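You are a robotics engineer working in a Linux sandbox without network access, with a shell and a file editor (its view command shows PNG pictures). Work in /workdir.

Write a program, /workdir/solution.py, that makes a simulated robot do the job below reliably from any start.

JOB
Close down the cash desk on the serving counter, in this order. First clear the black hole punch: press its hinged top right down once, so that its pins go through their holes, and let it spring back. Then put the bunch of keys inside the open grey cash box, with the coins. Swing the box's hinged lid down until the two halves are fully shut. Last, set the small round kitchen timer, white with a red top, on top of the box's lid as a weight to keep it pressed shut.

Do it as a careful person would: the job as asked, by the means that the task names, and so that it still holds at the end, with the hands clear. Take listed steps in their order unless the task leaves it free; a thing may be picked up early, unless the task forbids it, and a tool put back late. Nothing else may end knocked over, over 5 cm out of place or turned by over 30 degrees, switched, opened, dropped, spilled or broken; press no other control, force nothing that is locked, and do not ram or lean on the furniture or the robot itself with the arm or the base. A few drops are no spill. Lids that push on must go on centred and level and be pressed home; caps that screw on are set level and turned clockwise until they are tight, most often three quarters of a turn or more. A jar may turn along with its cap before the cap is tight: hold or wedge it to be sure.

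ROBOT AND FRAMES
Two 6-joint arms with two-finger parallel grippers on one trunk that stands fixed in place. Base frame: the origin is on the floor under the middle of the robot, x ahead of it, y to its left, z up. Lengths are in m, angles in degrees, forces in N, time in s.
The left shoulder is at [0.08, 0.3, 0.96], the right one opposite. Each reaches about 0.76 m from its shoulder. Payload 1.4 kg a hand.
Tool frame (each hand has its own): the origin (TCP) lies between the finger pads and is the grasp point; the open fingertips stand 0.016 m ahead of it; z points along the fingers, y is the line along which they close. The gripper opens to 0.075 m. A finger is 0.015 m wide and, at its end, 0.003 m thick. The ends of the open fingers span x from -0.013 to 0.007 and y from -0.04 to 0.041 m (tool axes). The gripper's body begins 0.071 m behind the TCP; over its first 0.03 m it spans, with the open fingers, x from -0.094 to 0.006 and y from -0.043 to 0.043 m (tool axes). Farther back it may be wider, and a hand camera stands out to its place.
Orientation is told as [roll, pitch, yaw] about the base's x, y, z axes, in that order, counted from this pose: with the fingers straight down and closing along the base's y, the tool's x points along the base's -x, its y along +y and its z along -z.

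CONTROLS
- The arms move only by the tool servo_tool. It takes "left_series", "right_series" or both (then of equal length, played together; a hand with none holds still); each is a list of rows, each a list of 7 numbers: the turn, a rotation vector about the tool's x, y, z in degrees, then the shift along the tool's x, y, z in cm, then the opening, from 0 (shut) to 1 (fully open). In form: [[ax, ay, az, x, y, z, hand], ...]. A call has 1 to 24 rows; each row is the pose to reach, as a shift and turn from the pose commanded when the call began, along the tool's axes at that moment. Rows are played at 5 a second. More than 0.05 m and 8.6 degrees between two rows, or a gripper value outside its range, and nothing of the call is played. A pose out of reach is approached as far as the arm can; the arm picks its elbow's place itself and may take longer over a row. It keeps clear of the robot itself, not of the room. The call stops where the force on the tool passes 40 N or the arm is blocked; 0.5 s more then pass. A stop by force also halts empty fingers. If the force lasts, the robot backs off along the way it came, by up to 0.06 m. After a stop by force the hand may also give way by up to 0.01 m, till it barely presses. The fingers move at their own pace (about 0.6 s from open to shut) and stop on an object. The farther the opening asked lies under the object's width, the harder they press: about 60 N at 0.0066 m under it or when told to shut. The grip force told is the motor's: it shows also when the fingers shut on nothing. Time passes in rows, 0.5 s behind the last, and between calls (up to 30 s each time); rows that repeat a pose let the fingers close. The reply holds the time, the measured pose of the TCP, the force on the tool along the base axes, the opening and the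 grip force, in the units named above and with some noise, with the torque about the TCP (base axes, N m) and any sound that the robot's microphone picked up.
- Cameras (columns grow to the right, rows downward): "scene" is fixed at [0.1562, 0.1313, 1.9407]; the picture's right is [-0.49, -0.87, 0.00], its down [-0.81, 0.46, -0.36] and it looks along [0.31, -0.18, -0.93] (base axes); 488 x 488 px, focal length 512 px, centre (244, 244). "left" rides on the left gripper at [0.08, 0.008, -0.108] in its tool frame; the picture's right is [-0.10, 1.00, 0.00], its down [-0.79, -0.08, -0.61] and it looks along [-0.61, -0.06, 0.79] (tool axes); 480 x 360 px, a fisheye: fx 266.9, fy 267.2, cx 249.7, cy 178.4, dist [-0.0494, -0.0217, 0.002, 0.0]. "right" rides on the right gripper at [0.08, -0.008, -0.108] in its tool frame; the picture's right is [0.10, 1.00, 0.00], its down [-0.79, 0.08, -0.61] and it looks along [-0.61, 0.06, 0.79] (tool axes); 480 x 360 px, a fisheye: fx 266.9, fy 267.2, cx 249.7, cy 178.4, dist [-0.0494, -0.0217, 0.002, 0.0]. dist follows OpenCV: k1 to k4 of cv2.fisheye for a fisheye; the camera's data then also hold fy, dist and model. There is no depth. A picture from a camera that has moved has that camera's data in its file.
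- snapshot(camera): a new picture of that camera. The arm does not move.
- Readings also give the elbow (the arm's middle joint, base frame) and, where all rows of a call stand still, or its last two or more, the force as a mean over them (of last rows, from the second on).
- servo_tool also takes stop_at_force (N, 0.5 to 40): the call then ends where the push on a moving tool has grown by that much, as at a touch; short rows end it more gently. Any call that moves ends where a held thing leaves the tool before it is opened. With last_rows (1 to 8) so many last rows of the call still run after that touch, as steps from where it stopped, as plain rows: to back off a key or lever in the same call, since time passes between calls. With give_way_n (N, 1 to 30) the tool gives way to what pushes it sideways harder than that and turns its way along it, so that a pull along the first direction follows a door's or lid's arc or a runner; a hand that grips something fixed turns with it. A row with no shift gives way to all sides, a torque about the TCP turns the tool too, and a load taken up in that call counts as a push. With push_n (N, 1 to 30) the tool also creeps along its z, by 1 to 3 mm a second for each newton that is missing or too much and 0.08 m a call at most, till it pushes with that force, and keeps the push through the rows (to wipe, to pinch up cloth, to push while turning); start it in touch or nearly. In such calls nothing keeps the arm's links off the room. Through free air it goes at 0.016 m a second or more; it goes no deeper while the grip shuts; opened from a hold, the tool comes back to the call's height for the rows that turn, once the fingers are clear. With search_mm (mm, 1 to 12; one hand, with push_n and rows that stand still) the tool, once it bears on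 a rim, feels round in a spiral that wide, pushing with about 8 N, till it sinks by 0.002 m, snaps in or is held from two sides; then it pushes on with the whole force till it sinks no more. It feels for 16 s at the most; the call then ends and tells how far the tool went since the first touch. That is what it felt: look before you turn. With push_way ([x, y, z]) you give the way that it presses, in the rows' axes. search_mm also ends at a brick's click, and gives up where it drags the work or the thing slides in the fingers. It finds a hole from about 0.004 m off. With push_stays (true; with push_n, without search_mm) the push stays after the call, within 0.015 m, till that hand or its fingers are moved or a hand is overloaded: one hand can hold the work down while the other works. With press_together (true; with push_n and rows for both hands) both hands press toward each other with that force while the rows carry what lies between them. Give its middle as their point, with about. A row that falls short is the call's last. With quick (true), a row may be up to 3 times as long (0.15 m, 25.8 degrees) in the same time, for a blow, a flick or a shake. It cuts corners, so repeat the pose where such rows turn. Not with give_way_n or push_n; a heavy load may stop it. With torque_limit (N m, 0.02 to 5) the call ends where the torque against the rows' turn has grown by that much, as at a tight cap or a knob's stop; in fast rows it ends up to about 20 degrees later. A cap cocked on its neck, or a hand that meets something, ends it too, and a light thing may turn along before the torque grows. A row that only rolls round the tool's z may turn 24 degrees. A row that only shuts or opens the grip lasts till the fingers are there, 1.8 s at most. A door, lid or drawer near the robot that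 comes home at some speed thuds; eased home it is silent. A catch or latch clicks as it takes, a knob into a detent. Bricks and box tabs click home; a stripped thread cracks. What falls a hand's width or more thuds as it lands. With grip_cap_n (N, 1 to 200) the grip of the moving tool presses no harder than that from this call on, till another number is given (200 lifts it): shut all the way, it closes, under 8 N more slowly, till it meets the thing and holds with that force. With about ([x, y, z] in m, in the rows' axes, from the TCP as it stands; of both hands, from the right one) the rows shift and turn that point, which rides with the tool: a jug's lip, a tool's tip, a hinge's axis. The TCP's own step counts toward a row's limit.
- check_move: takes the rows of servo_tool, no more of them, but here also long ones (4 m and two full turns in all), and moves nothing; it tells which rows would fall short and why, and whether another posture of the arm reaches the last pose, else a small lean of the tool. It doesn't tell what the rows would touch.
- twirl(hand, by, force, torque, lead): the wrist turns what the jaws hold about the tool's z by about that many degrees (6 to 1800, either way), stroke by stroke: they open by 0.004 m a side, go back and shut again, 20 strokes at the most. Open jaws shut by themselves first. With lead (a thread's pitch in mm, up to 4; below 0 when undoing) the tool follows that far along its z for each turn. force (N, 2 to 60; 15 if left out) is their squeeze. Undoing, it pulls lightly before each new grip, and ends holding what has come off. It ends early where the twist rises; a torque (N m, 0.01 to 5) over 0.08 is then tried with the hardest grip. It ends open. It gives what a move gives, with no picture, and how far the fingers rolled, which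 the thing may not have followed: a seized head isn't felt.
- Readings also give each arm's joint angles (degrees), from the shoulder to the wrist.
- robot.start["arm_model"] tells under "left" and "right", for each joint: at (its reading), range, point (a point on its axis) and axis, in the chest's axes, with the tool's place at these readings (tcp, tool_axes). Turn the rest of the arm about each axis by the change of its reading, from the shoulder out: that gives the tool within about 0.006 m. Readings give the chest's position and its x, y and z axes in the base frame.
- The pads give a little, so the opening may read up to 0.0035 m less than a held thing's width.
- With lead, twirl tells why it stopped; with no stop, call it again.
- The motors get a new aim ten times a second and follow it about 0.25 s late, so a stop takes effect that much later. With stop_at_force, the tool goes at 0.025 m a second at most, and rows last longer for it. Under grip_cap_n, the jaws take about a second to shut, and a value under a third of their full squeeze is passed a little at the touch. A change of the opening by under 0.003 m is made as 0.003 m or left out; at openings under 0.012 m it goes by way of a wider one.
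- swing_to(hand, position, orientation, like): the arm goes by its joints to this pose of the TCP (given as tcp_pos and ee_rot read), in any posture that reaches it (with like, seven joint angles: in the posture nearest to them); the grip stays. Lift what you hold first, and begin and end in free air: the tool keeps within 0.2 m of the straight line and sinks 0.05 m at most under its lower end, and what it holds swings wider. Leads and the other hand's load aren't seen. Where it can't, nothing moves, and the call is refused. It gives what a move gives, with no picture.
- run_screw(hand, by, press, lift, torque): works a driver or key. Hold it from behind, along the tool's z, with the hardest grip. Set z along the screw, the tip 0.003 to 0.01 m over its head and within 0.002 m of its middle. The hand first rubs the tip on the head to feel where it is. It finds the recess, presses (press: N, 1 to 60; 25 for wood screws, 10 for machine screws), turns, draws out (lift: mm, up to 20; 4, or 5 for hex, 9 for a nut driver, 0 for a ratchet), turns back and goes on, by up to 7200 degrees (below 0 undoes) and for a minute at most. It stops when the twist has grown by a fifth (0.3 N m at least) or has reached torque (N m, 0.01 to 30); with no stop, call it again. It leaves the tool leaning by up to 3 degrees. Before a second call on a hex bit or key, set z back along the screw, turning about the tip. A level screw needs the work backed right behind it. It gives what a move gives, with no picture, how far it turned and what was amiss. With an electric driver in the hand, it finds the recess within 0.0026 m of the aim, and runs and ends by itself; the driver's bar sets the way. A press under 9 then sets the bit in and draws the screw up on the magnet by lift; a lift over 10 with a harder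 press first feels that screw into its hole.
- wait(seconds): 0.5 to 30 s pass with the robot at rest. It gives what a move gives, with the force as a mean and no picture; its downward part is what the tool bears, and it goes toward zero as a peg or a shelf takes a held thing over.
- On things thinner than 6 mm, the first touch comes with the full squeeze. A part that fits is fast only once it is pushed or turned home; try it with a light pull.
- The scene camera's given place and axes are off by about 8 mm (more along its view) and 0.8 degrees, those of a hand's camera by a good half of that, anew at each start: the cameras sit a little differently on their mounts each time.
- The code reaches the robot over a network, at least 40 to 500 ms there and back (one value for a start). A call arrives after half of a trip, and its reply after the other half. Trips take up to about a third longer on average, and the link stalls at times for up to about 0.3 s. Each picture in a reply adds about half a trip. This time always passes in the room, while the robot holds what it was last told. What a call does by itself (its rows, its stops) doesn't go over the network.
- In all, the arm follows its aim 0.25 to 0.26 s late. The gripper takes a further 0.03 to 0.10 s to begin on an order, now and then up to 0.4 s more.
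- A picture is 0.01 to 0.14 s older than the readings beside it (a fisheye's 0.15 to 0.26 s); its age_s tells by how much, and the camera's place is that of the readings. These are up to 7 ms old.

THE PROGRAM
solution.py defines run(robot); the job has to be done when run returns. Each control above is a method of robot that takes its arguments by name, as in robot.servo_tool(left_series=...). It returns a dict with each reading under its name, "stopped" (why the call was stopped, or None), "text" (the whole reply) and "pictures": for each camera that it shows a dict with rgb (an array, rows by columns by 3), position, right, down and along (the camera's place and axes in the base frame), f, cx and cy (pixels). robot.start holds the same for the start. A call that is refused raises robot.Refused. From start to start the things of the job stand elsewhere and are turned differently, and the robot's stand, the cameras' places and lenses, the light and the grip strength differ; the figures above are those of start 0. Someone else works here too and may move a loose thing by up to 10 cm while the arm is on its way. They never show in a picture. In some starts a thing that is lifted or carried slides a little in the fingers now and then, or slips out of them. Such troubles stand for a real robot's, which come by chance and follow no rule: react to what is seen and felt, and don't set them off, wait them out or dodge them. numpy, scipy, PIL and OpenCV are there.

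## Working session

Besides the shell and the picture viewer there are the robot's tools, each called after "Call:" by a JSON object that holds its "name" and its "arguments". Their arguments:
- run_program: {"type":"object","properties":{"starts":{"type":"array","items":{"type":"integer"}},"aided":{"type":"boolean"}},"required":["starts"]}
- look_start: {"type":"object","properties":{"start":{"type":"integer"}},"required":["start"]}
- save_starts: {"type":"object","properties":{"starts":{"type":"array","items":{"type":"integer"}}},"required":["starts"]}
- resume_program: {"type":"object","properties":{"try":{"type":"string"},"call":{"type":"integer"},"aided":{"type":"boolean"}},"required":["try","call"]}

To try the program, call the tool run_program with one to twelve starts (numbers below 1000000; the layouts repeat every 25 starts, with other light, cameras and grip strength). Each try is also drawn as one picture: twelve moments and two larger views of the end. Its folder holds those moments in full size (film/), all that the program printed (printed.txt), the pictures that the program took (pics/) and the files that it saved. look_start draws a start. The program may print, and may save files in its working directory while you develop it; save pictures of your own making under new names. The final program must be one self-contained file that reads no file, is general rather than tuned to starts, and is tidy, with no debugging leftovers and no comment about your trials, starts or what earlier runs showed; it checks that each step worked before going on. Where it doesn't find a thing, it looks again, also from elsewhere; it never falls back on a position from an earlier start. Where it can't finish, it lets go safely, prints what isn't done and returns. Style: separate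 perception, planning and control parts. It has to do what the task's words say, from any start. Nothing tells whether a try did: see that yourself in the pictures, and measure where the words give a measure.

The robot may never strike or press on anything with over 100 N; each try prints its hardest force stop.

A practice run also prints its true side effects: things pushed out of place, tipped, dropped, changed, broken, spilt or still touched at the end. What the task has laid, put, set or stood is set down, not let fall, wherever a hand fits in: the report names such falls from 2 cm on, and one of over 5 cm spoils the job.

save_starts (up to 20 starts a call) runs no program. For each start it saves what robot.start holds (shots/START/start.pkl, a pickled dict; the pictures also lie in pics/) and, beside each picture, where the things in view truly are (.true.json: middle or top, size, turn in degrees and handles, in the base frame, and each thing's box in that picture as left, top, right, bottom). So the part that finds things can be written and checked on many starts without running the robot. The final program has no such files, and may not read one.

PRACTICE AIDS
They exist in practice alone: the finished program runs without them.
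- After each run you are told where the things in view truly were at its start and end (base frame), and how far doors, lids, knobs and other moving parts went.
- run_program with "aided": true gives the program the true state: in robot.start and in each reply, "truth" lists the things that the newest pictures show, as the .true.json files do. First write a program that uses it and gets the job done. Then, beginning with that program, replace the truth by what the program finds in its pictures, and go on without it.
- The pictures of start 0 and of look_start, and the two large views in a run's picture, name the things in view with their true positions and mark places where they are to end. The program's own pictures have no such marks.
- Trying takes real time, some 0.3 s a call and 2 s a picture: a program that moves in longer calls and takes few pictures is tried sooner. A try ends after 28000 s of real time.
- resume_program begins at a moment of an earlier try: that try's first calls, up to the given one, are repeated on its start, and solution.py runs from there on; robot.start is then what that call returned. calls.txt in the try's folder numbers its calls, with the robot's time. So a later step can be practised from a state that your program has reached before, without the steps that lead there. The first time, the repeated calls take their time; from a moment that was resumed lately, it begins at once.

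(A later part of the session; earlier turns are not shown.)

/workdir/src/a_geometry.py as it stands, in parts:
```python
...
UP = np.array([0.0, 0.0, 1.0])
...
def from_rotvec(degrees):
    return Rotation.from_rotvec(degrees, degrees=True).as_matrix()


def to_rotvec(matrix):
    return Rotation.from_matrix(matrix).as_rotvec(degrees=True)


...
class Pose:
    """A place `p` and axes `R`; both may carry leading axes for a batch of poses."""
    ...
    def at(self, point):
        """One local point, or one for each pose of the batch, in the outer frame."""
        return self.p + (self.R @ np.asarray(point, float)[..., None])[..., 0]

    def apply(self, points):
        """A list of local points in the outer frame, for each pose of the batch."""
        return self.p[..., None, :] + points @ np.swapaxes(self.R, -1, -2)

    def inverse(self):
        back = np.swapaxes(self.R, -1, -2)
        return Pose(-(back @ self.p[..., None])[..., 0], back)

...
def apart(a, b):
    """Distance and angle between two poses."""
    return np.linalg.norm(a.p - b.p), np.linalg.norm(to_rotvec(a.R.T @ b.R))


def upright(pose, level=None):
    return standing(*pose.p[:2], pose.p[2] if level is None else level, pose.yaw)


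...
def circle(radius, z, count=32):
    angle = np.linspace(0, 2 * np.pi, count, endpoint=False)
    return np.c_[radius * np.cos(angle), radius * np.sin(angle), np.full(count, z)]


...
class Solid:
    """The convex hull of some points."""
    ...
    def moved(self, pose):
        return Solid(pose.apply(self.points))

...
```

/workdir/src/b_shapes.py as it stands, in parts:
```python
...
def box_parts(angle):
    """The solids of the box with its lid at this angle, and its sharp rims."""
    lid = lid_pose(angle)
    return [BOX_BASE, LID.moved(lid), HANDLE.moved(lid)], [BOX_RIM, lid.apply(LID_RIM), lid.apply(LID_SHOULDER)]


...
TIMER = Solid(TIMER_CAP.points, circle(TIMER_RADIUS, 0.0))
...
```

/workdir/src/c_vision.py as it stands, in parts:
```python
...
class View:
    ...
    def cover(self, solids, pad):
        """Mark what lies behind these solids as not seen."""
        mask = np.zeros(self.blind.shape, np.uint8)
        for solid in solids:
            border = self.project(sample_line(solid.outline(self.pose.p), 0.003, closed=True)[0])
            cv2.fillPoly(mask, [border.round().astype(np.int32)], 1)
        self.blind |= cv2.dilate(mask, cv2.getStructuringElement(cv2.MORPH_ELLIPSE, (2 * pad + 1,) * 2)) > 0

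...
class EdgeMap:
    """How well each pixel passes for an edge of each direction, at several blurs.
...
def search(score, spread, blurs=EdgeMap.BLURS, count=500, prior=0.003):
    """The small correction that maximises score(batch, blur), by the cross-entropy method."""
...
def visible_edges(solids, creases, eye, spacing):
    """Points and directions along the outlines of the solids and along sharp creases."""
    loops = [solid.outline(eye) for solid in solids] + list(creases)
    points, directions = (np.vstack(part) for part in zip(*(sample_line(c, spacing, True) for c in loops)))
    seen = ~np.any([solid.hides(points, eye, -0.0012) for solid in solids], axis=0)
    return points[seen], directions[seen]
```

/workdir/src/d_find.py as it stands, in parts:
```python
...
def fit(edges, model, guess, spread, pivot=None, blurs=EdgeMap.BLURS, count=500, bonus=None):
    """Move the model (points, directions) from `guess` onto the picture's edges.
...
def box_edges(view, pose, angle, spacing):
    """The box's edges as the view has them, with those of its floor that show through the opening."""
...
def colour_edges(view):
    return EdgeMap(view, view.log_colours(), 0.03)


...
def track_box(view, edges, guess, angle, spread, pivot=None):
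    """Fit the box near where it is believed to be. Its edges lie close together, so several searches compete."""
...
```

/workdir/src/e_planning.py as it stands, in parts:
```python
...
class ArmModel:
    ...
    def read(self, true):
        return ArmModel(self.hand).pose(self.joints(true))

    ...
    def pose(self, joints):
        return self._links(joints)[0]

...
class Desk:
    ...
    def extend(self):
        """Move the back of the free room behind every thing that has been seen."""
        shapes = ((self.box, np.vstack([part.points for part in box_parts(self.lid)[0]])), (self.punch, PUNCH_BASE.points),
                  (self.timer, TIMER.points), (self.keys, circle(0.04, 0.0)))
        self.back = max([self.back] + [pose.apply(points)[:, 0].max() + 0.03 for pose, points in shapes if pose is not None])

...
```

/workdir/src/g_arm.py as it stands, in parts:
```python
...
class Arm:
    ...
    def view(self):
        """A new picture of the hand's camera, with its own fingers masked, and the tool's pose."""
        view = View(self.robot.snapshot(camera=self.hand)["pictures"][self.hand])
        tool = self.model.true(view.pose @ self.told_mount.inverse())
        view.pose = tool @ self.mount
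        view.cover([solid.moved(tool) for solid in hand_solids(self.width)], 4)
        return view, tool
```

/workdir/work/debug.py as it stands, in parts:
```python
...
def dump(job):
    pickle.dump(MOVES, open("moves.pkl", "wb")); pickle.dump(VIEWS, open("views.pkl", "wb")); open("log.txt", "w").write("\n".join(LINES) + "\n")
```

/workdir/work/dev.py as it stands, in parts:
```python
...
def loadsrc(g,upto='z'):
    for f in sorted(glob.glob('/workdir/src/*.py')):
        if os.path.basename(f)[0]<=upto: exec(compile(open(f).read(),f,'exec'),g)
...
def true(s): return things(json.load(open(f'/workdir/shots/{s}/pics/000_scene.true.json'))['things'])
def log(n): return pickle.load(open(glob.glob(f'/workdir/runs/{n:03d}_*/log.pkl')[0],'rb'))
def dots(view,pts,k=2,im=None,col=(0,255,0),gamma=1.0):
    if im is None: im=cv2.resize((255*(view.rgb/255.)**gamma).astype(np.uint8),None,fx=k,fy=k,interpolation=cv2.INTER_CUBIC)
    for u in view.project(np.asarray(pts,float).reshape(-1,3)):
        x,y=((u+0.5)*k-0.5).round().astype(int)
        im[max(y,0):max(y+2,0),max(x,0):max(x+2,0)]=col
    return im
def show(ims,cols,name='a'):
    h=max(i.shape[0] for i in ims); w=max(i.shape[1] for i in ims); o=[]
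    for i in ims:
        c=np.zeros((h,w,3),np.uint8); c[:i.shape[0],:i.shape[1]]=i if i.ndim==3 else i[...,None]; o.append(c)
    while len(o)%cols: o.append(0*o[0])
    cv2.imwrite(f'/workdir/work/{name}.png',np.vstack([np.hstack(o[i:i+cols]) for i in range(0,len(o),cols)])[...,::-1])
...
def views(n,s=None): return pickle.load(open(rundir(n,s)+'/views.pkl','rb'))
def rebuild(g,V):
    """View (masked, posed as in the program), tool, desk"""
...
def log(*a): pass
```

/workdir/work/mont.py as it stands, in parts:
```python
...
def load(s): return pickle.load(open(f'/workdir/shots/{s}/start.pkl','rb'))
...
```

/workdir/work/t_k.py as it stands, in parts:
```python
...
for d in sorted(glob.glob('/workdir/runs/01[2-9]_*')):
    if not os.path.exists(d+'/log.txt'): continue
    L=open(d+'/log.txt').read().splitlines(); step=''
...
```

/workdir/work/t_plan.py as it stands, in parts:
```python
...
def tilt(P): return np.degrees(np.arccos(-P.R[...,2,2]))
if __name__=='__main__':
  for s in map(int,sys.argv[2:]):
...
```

```bash
cd /workdir/work && cat > t_box.py <<'E'
from dev import *
import re
loadsrc(globals())
np.set_printoptions(precision=1, suppress=True, linewidth=200)
S=[0.7,0.7,1.2,0.005,0.005,0.005]
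def cases(runs=(16,17)):
  for n in runs:
    for d in sorted(glob.glob(f'/workdir/runs/{n:03d}_*')):
      s=int(d.split('start')[1]); L=open(d+'/log.txt').read(); first=int(re.search(r'\[(\d+)\]   STEP clear_punch',L)[1])
      VV={V['n']:V for V in views(n,s)}
      for m in re.finditer(r'\[(\d+)\]   see box',L):
        V=VV[int(m[1])]
        if V['n']>first and V['cam']!='scene':
          v,t,dk=rebuild(globals(),V); w=V['arms'][V['cam']]['width']
          if 0.055<w<0.065:
            v.cover([TIMER.moved(upright(Pose(t.p-0.025*UP,np.eye(3))))],4)
          elif 0.004<w<0.012: v.cover([Solid(circle(0.036,0,12)+t.p,circle(0.036,-0.006,12)+t.p)],4)
          yield f"{n}/{s}:{V['n']}",v,t,dk
if __name__=='__main__':
  ims=[];R={}
  for name,v,t,dk in cases():
    e=colour_edges(v); s=track_box(v,e,dk.box,dk.lid,[0.5,0.5,0.8,0.003,0.003,0.003],t.p)
    R[name]=(s.pose.p,s.pose.R)
    print(name,dk.lid,1000*(s.pose.p-dk.box.p),f"{1000*apart(s.pose@dk.box.inverse()@t,t)[0]:.1f} m {s.match:.2f} sh {s.share:.2f}")
    if dk.lid==0:
      im=dots(v,s.pose.apply(box_edges(v,s.pose,dk.lid,0.006)[0]),1); cv2.putText(im,name,(5,350),0,.6,(0,255,255),2); ims.append(im)
  show(ims,4); pickle.dump(R,open('boxref.pkl','wb'))
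E
OMP_NUM_THREADS=1 python3 t_box.py
```

```text
16/14:62 105.0 [-1.6  0.1  6.5] 6.6 m 0.39 sh 0.39
16/14:98 105.0 [ 3.2 -2.3  5.3] 6.9 m 0.61 sh 0.45
16/14:117 105.0 [ 6.2 -4.4  2.6] 6.4 m 0.52 sh 0.74
16/14:155 0.0 [ 0.1 -3.3  8.9] 9.9 m 0.62 sh 0.38
16/15:70 105.0 [-2.8 -2.1  5.5] 6.4 m 0.46 sh 0.47
16/15:89 105.0 [1.4 0.2 3.7] 2.6 m 0.49 sh 0.38
16/15:109 0.0 [-1.3 -5.4  5.2] 7.2 m 0.59 sh 0.45
16/15:144 0.0 [ 2.4 -6.1  4.4] 6.9 m 0.48 sh 0.77
16/2:102 105.0 [-5.6  3.   3.3] 5.8 m 0.56 sh 0.63
16/2:123 105.0 [ 5.3 -0.5 -0.6] 6.4 m 0.43 sh 0.53
16/2:159 0.0 [-1.5  0.   0. ] 2.0 m 0.52 sh 0.59
16/22:77 105.0 [-2.9  0.9  1.2] 3.5 m 0.59 sh 0.56
16/22:99 105.0 [-0.7 -7.9  0.9] 6.0 m 0.63 sh 0.25
16/22:135 0.0 [-4.3  0.5  2.7] 5.3 m 0.51 sh 0.74
16/4:73 105.0 [-1.7  6.5  1.4] 6.7 m 0.29 sh 0.50
16/4:108 105.0 [-5.6 -0.1  1.8] 6.5 m 0.62 sh 0.55
16/4:124 105.0 [-3.5  2.6 -2.2] 6.7 m 0.43 sh 0.41
16/4:159 0.0 [ 0.9 -5.1  4.9] 5.8 m 0.55 sh 0.57
16/6:69 105.0 [-0.1  2.6  0.3] 3.5 m 0.53 sh 0.46
16/6:89 105.0 [ 1.6  3.6 -0.9] 2.6 m 0.51 sh 0.81
16/6:121 0.0 [-0.9  0.3  0.1] 0.7 m 0.50 sh 0.50
16/8:70 105.0 [-1.7 -1.2  4.1] 5.2 m 0.50 sh 0.54
16/8:88 105.0 [ 4.3  3.1 -3.3] 7.3 m 0.53 sh 0.86
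16/8:136 0.0 [1.4 2.7 5.5] 6.1 m 0.62 sh 0.38
16/9:68 105.0 [1.2 3.7 0.5] 2.6 m 0.48 sh 0.74
16/9:87 105.0 [13.7  1.3  8.2] 6.9 m 0.35 sh 0.59
16/9:124 0.0 [-5.7 -1.3  2.2] 6.9 m 0.58 sh 0.54
17/1:73 105.0 [-1.8  3.6 -4.8] 6.2 m 0.57 sh 0.46
17/1:90 105.0 [ 3.2  5.4 -7.6] 12.9 m 0.59 sh 0.63
17/1:148 0.0 [ 0.7 -1.5 -0.3] 0.9 m 0.55 sh 0.58
17/10:65 105.0 [ 2.6 -1.3 -0. ] 4.2 m 0.54 sh 0.50
17/10:85 105.0 [ 3.3  1.8 -0.8] 3.9 m 0.48 sh 0.85
17/10:119 105.0 [ 1.9  3.2 -0.5] 4.4 m 0.56 sh 0.79
17/10:186 0.0 [ 1.6 -2.1  1.5] 6.5 m 0.67 sh 0.37
17/14:81 105.0 [1.5 1.  5.8] 6.0 m 0.56 sh 0.38
17/14:104 105.0 [  7.7 -10.6  -0.6] 14.4 m 0.57 sh 0.64
17/14:164 0.0 [-0.7 -3.8  9.2] 10.3 m 0.65 sh 0.37
17/15:76 105.0 [-2.7 -1.   3.9] 4.9 m 0.51 sh 0.45
17/15:94 105.0 [ 1.4 -0.4  3.7] 1.7 m 0.41 sh 0.38
17/15:121 0.0 [ 0.  -0.5  4.6] 4.6 m 0.59 sh 0.57
17/15:164 0.0 [-4.  -6.6 -2.8] 6.5 m 0.61 sh 0.44
17/19:69 105.0 [-0.1 -0.7  2. ] 2.2 m 0.56 sh 0.54
17/19:87 105.0 [ 4.5  1.6 -1.3] 5.7 m 0.49 sh 0.89
17/19:182 0.0 [-0.9 -5.4  3.8] 8.9 m 0.64 sh 0.36
17/2:80 105.0 [-3.8 -2.1  7. ] 8.4 m 0.60 sh 0.45
17/2:101 105.0 [ 5.5 -0.3 -0.6] 7.0 m 0.41 sh 0.60
17/2:164 0.0 [-2.  -0.1  2. ] 2.6 m 0.44 sh 0.54
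17/22:72 105.0 [-3.3  0.9  2. ] 4.3 m 0.61 sh 0.56
17/22:95 105.0 [-1.1 -8.2  0.4] 7.2 m 0.64 sh 0.24
17/22:165 0.0 [-5.2  0.9  2.2] 6.5 m 0.52 sh 0.77
17/4:90 105.0 [-3.8  1.9  1.8] 4.8 m 0.60 sh 0.55
17/4:109 105.0 [-3.5  4.4  1.3] 5.2 m 0.48 sh 0.29
17/4:176 0.0 [-3.3 -3.2  0.9] 4.9 m 0.54 sh 0.77
```

View /workdir/work/a.png

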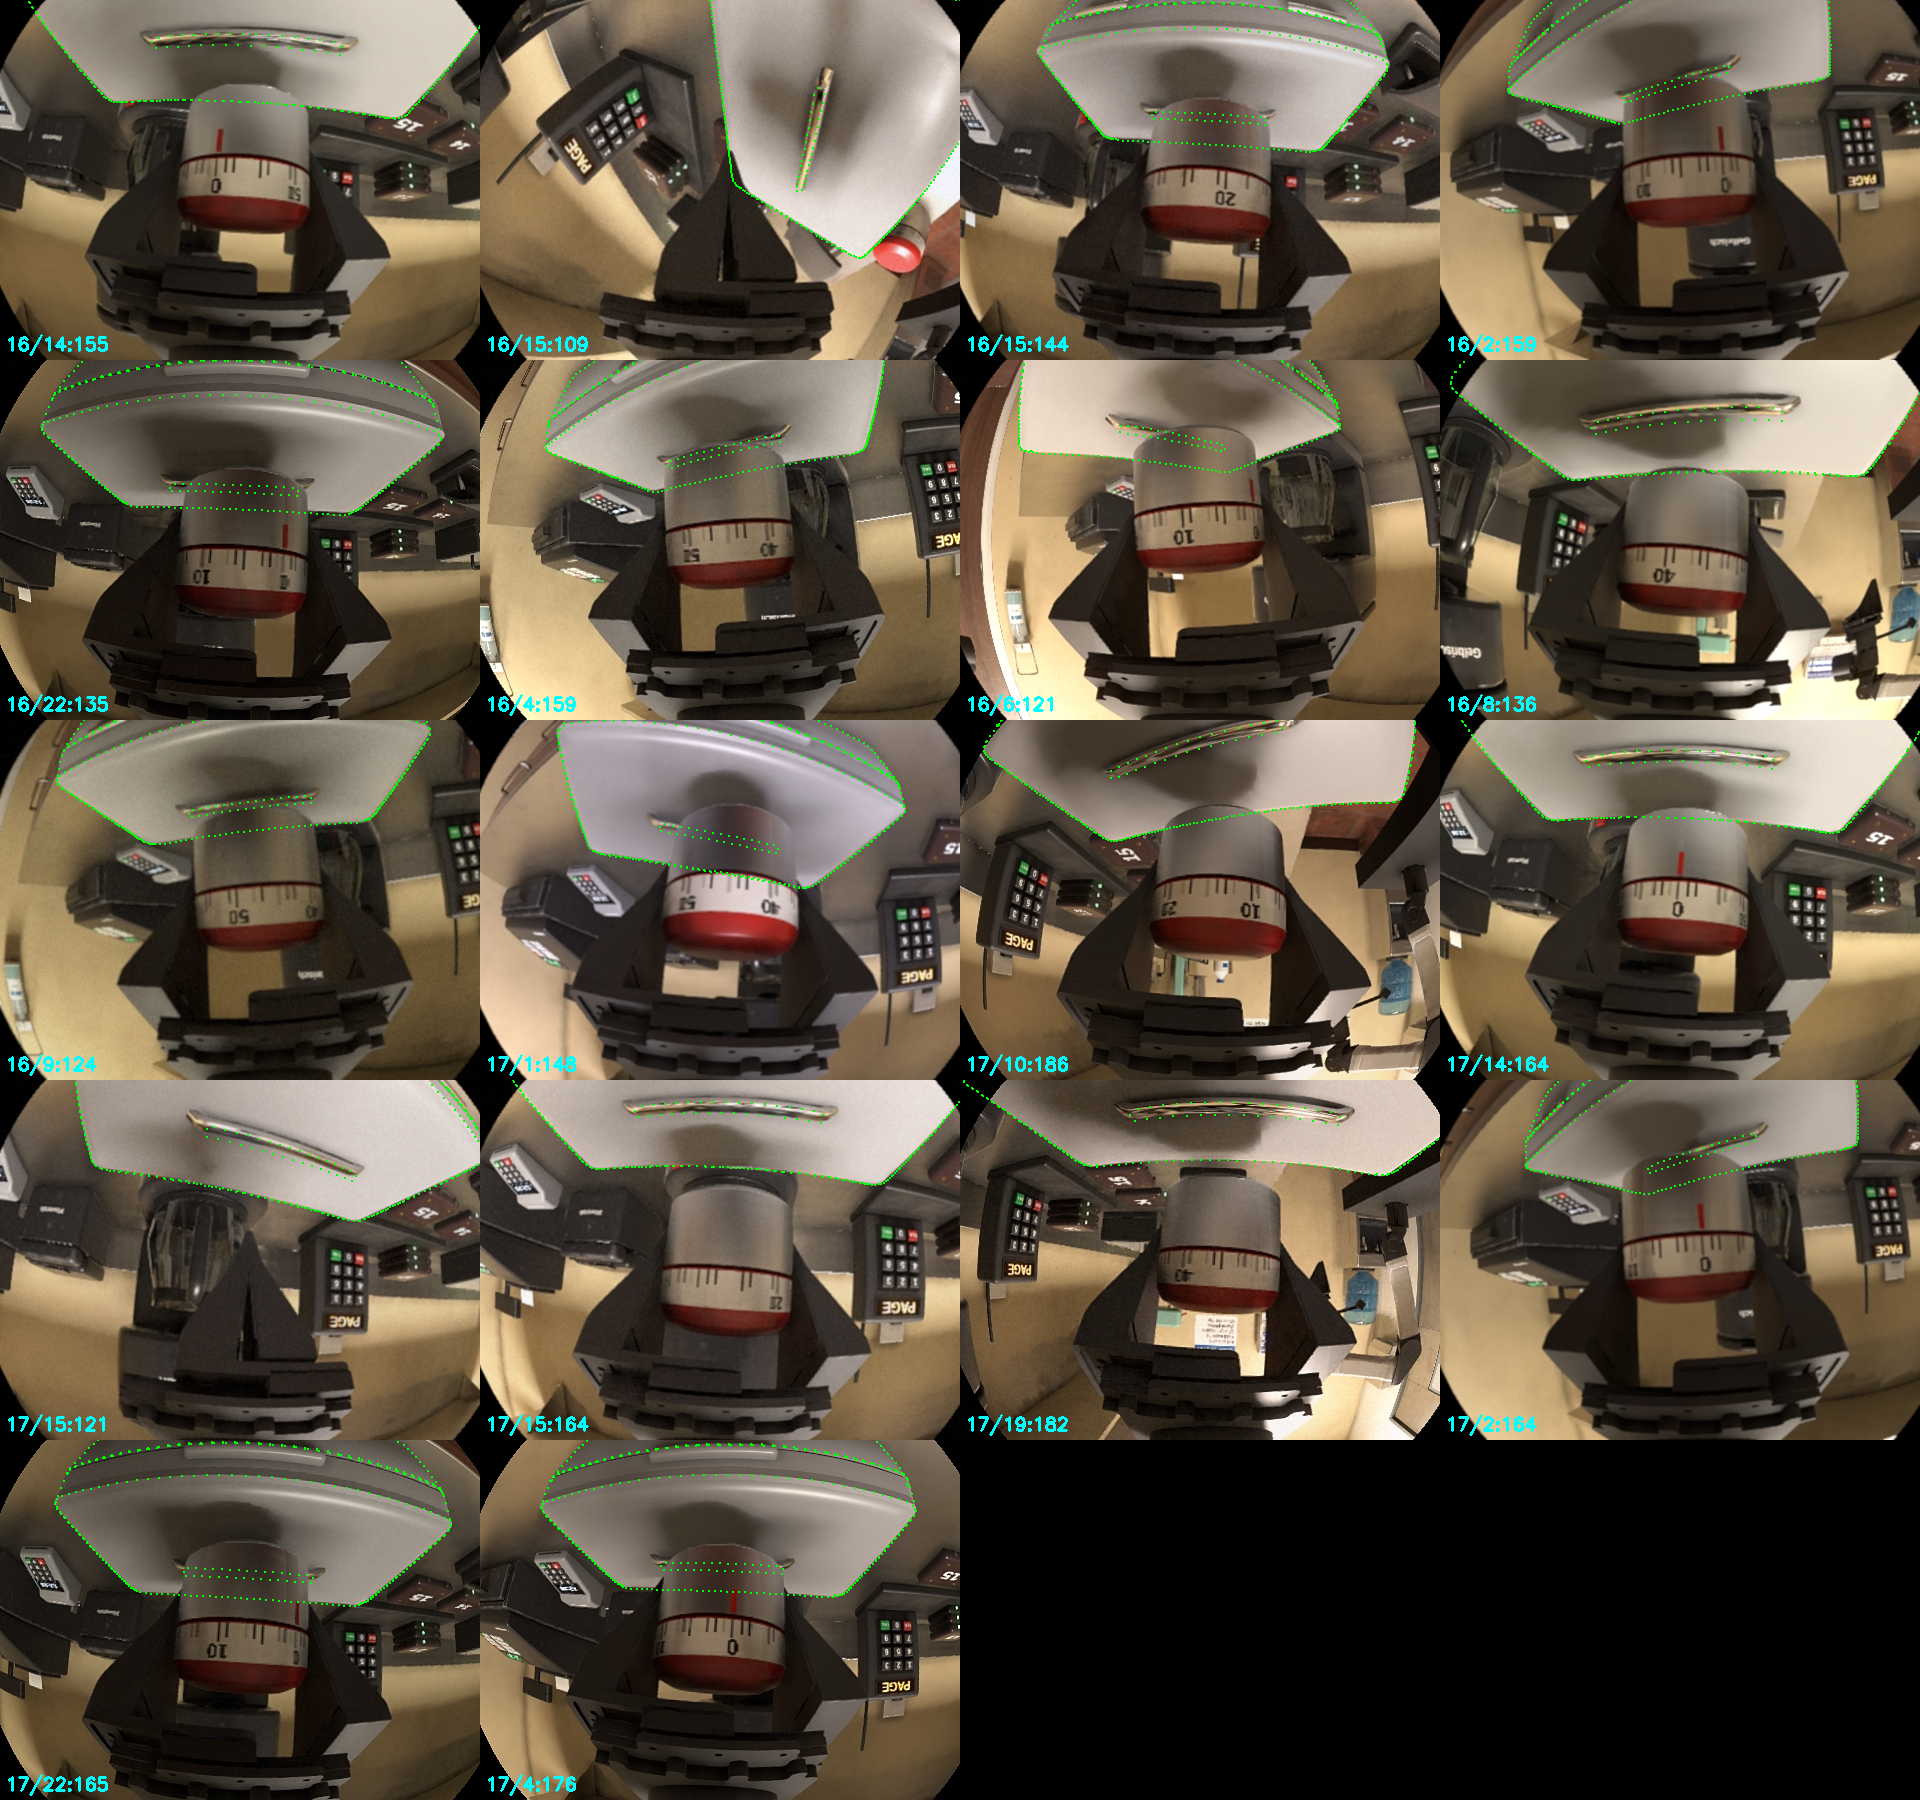

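```bash
cd /workdir/work && cat ed.py; cat > t_box2.py <<'E'
from t_box import *
import t_box
R=pickle.load(open('boxref.pkl','rb'))
rng=np.random.default_rng(0)
def edges2(view,pose,angle,spacing):
    parts, eye = box_parts(angle), pose.inverse().at(view.pose.p)
    if angle>0: return box_edges(view,pose,angle,spacing)
    return visible_edges([Solid(parts[0][0].points,parts[0][1].points),parts[0][2]],[],eye,spacing) if MODE==2 else visible_edges(parts[0],[],eye,spacing)
def tb(view, edges, guess, angle, spread, pivot, prior, be):
    model = be(view, guess, angle, 0.01)
    searches = [(1.0, EdgeMap.BLURS)] + [(share, (4.0, 4.0, 2.0, 1.0)) for share in (1.0, 0.7, 0.7, 0.5)]
    def strain(s):
        d=s.pose@guess.inverse()
        return (np.linalg.norm(d.at(pivot)-pivot)/spread[3])**2+(np.linalg.norm(to_rotvec(d.R))/spread[2])**2
    rough = max((fit(edges, model, guess, share * np.array(spread), pivot, blurs, 300) for share, blurs in searches),
                key=lambda s: s.match * s.share-prior*strain(s))
    model = be(view, rough.pose, angle, 0.006)
    return fit(edges, model, rough.pose, np.minimum(spread, [1, 1, 1, 0.003, 0.003, 0.003]), pivot, (2.0, 1.0, 1.0))
tot={}
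for name,v,t,dk in cases():
    if (dk.lid>0)!=(sys.argv[1]=='open'): continue
    ref=Pose(*R[name]); e=colour_edges(v); row=[]
    G=[]
    for i in range(4):
        ax=from_rotvec(rng.normal(size=3)*0.6); G.append(Pose(t.p+rng.normal(size=3)*0.005+ax@(ref.p-t.p),ax@ref.R))
    for k,(prior,be,MODE) in enumerate([(0,box_edges,0),(0.003,box_edges,0)]+([(0.003,edges2,1),(0.003,edges2,2)] if dk.lid==0 else [])):
        out=[tb(v,e,g,dk.lid,S,t.p,prior,be) for g in G]
        err=np.array([1000*apart(s.pose@ref.inverse()@t,t)[0] for s in out]); tot.setdefault(k,[]).extend(err)
        row.append(f"{err.round().astype(int)} m{np.mean([s.merit for s in out]):.2f}")
    print(name,*row,flush=True)
for k,e in tot.items(): print(k,np.mean(np.array(e)>6),np.median(e))
E
(OMP_NUM_THREADS=1 python3 t_box2.py shut > o1.txt &  OMP_NUM_THREADS=1 python3 t_box2.py open > o2.txt; wait); cat o1.txt; grep -E "[0-9]{2}[] ].*m|^. " o2.txt | awk '{print}' | tail -40
```

```text
def sub(f,a,b,n=1):
    s=open(f).read(); assert s.count(a)>=1,(f,a); open(f,'w').write(s.replace(a,b) if n==0 else s.replace(a,b,n))
def cut(f,a,b,new):
    s=open(f).read(); i=s.index(a); j=s.index(b,i) if b else len(s); open(f,'w').write(s[:i]+new+s[j:])
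16/14:155 [0 0 2 4] m0.50 [0 0 2 4] m0.49 [0 0 0 0] m0.51 [3 0 1 0] m0.56
16/15:109 [3 1 1 1] m0.51 [1 1 1 1] m0.51 [3 1 2 1] m0.54 [3 2 2 1] m0.58
16/15:144 [2 0 1 2] m0.48 [1 1 2 1] m0.48 [1 1 1 1] m0.51 [3 3 4 3] m0.53
16/2:159 [1 1 1 1] m0.50 [2 1 1 1] m0.50 [3 2 2 2] m0.48 [2 2 2 2] m0.52
16/22:135 [0 0 0 0] m0.51 [0 0 0 0] m0.51 [1 1 2 2] m0.56 [4 4 4 4] m0.56
16/4:159 [0 0 0 0] m0.54 [0 0 0 0] m0.54 [1 1 2 2] m0.49 [2 2 2 1] m0.54
16/6:121 [1 1 1 2] m0.46 [1 1 1 2] m0.46 [3 2 3 2] m0.45 [3 1 1 1] m0.50
16/8:136 [4 3 0 3] m0.49 [4 0 0 3] m0.49 [4 3 3 4] m0.53 [3 3 3 3] m0.59
16/9:124 [0 0 0 0] m0.55 [0 0 0 0] m0.55 [2 1 2 1] m0.54 [2 2 2 2] m0.58
17/1:148 [34 18 18 34] m0.46 [34  1  1  0] m0.52 [33  1  1 33] m0.46 [1 1 1 1] m0.56
17/10:186 [1 2 1 1] m0.54 [1 2 1 1] m0.54 [1 2 1 2] m0.56 [1 1 1 1] m0.63
17/14:164 [1 2 0 0] m0.52 [1 2 0 0] m0.52 [1 4 0 1] m0.53 [1 3 1 1] m0.61
17/15:121 [1 1 0 1] m0.57 [4 1 0 0] m0.57 [5 2 5 5] m0.58 [5 5 5 5] m0.60
17/15:164 [2 0 1 1] m0.52 [1 1 1 0] m0.52 [3 2 2 2] m0.55 [3 2 1 1] m0.58
17/19:182 [0 0 0 0] m0.50 [0 0 0 0] m0.50 [0 0 0 0] m0.58 [1 1 0 1] m0.64
17/2:164 [2 0 2 2] m0.42 [2 0 2 2] m0.42 [4 2 2 3] m0.42 [5 4 5 5] m0.46
17/22:165 [1 1 0 2] m0.52 [2 1 0 2] m0.52 [1 1 2 1] m0.54 [1 1 1 2] m0.57
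17/4:176 [0 1 1 1] m0.54 [0 1 1 1] m0.54 [1 1 1 1] m0.54 [1 1 1 1] m0.60
0 0.05555555555555555 0.8408480169677988
1 0.013888888888888888 0.7267198599502027
2 0.027777777777777776 1.5183224162488635
3 0.0 1.5973648941474057
16/14:62 [3 4 2 4] m0.35 [3 4 2 4] m0.35
16/14:98 [ 3  1 11  1] m0.51 [0 1 1 1] m0.53
16/14:117 [8 3 2 8] m0.55 [8 3 2 8] m0.55
16/15:70 [1 0 2 2] m0.41 [1 0 2 2] m0.41
16/15:89 [6 4 6 8] m0.39 [6 4 6 8] m0.39
16/2:102 [0 3 3 3] m0.56 [0 3 3 3] m0.56
16/2:123 [8 8 2 6] m0.41 [8 8 2 8] m0.42
16/22:77 [0 0 0 0] m0.57 [0 0 0 0] m0.57
16/22:99 [0 6 8 5] m0.40 [1 6 8 4] m0.40
16/4:73 [29  8 11  7] m0.27 [26  5 10  8] m0.27
16/4:108 [0 0 0 0] m0.60 [0 0 0 0] m0.60
16/4:124 [7 3 1 7] m0.36 [6 4 1 6] m0.36
16/6:69 [ 0  0 18  0] m0.45 [ 0  0 18  0] m0.45
16/6:89 [2 2 0 1] m0.51 [0 2 0 2] m0.51
16/8:70 [2 2 2 2] m0.50 [2 2 2 2] m0.50
16/8:88 [1 1 4 0] m0.53 [1 1 4 0] m0.53
16/9:68 [0 0 0 0] m0.48 [0 0 0 0] m0.48
16/9:87 [14  2  1  3] m0.34 [12  2  2  3] m0.34
17/1:73 [0 0 0 0] m0.50 [0 0 0 0] m0.50
17/1:90 [ 6  6 11  5] m0.60 [ 6  5 11  3] m0.60
17/10:65 [2 3 3 2] m0.50 [2 2 3 2] m0.50
17/10:85 [1 1 1 2] m0.48 [1 1 1 2] m0.48
17/10:119 [7 5 3 1] m0.54 [10  5  1  1] m0.54
17/14:81 [3 3 1 3] m0.45 [3 2 1 3] m0.45
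17/14:104 [4 7 4 6] m0.58 [4 6 4 6] m0.57
17/15:76 [1 1 6 8] m0.43 [1 1 6 8] m0.43
17/15:94 [ 8 10  4  8] m0.31 [4 6 4 8] m0.34
17/19:69 [3 3 3 3] m0.54 [3 2 2 3] m0.54
17/19:87 [2 2 3 1] m0.50 [2 2 3 1] m0.50
17/2:80 [0 0 0 0] m0.52 [0 0 0 0] m0.52
17/2:101 [1 2 1 7] m0.40 [1 2 1 8] m0.40
17/22:72 [1 0 0 0] m0.59 [0 0 0 1] m0.59
17/22:95 [ 7 16  1  5] m0.41 [ 8 16  1  5] m0.39
17/4:90 [0 0 0 0] m0.57 [0 1 0 0] m0.57
17/4:109 [6 2 2 3] m0.34 [4 2 1 2] m0.35
0 0.20714285714285716 2.2131241650929714
1 0.19285714285714287 1.9505807660608516
```

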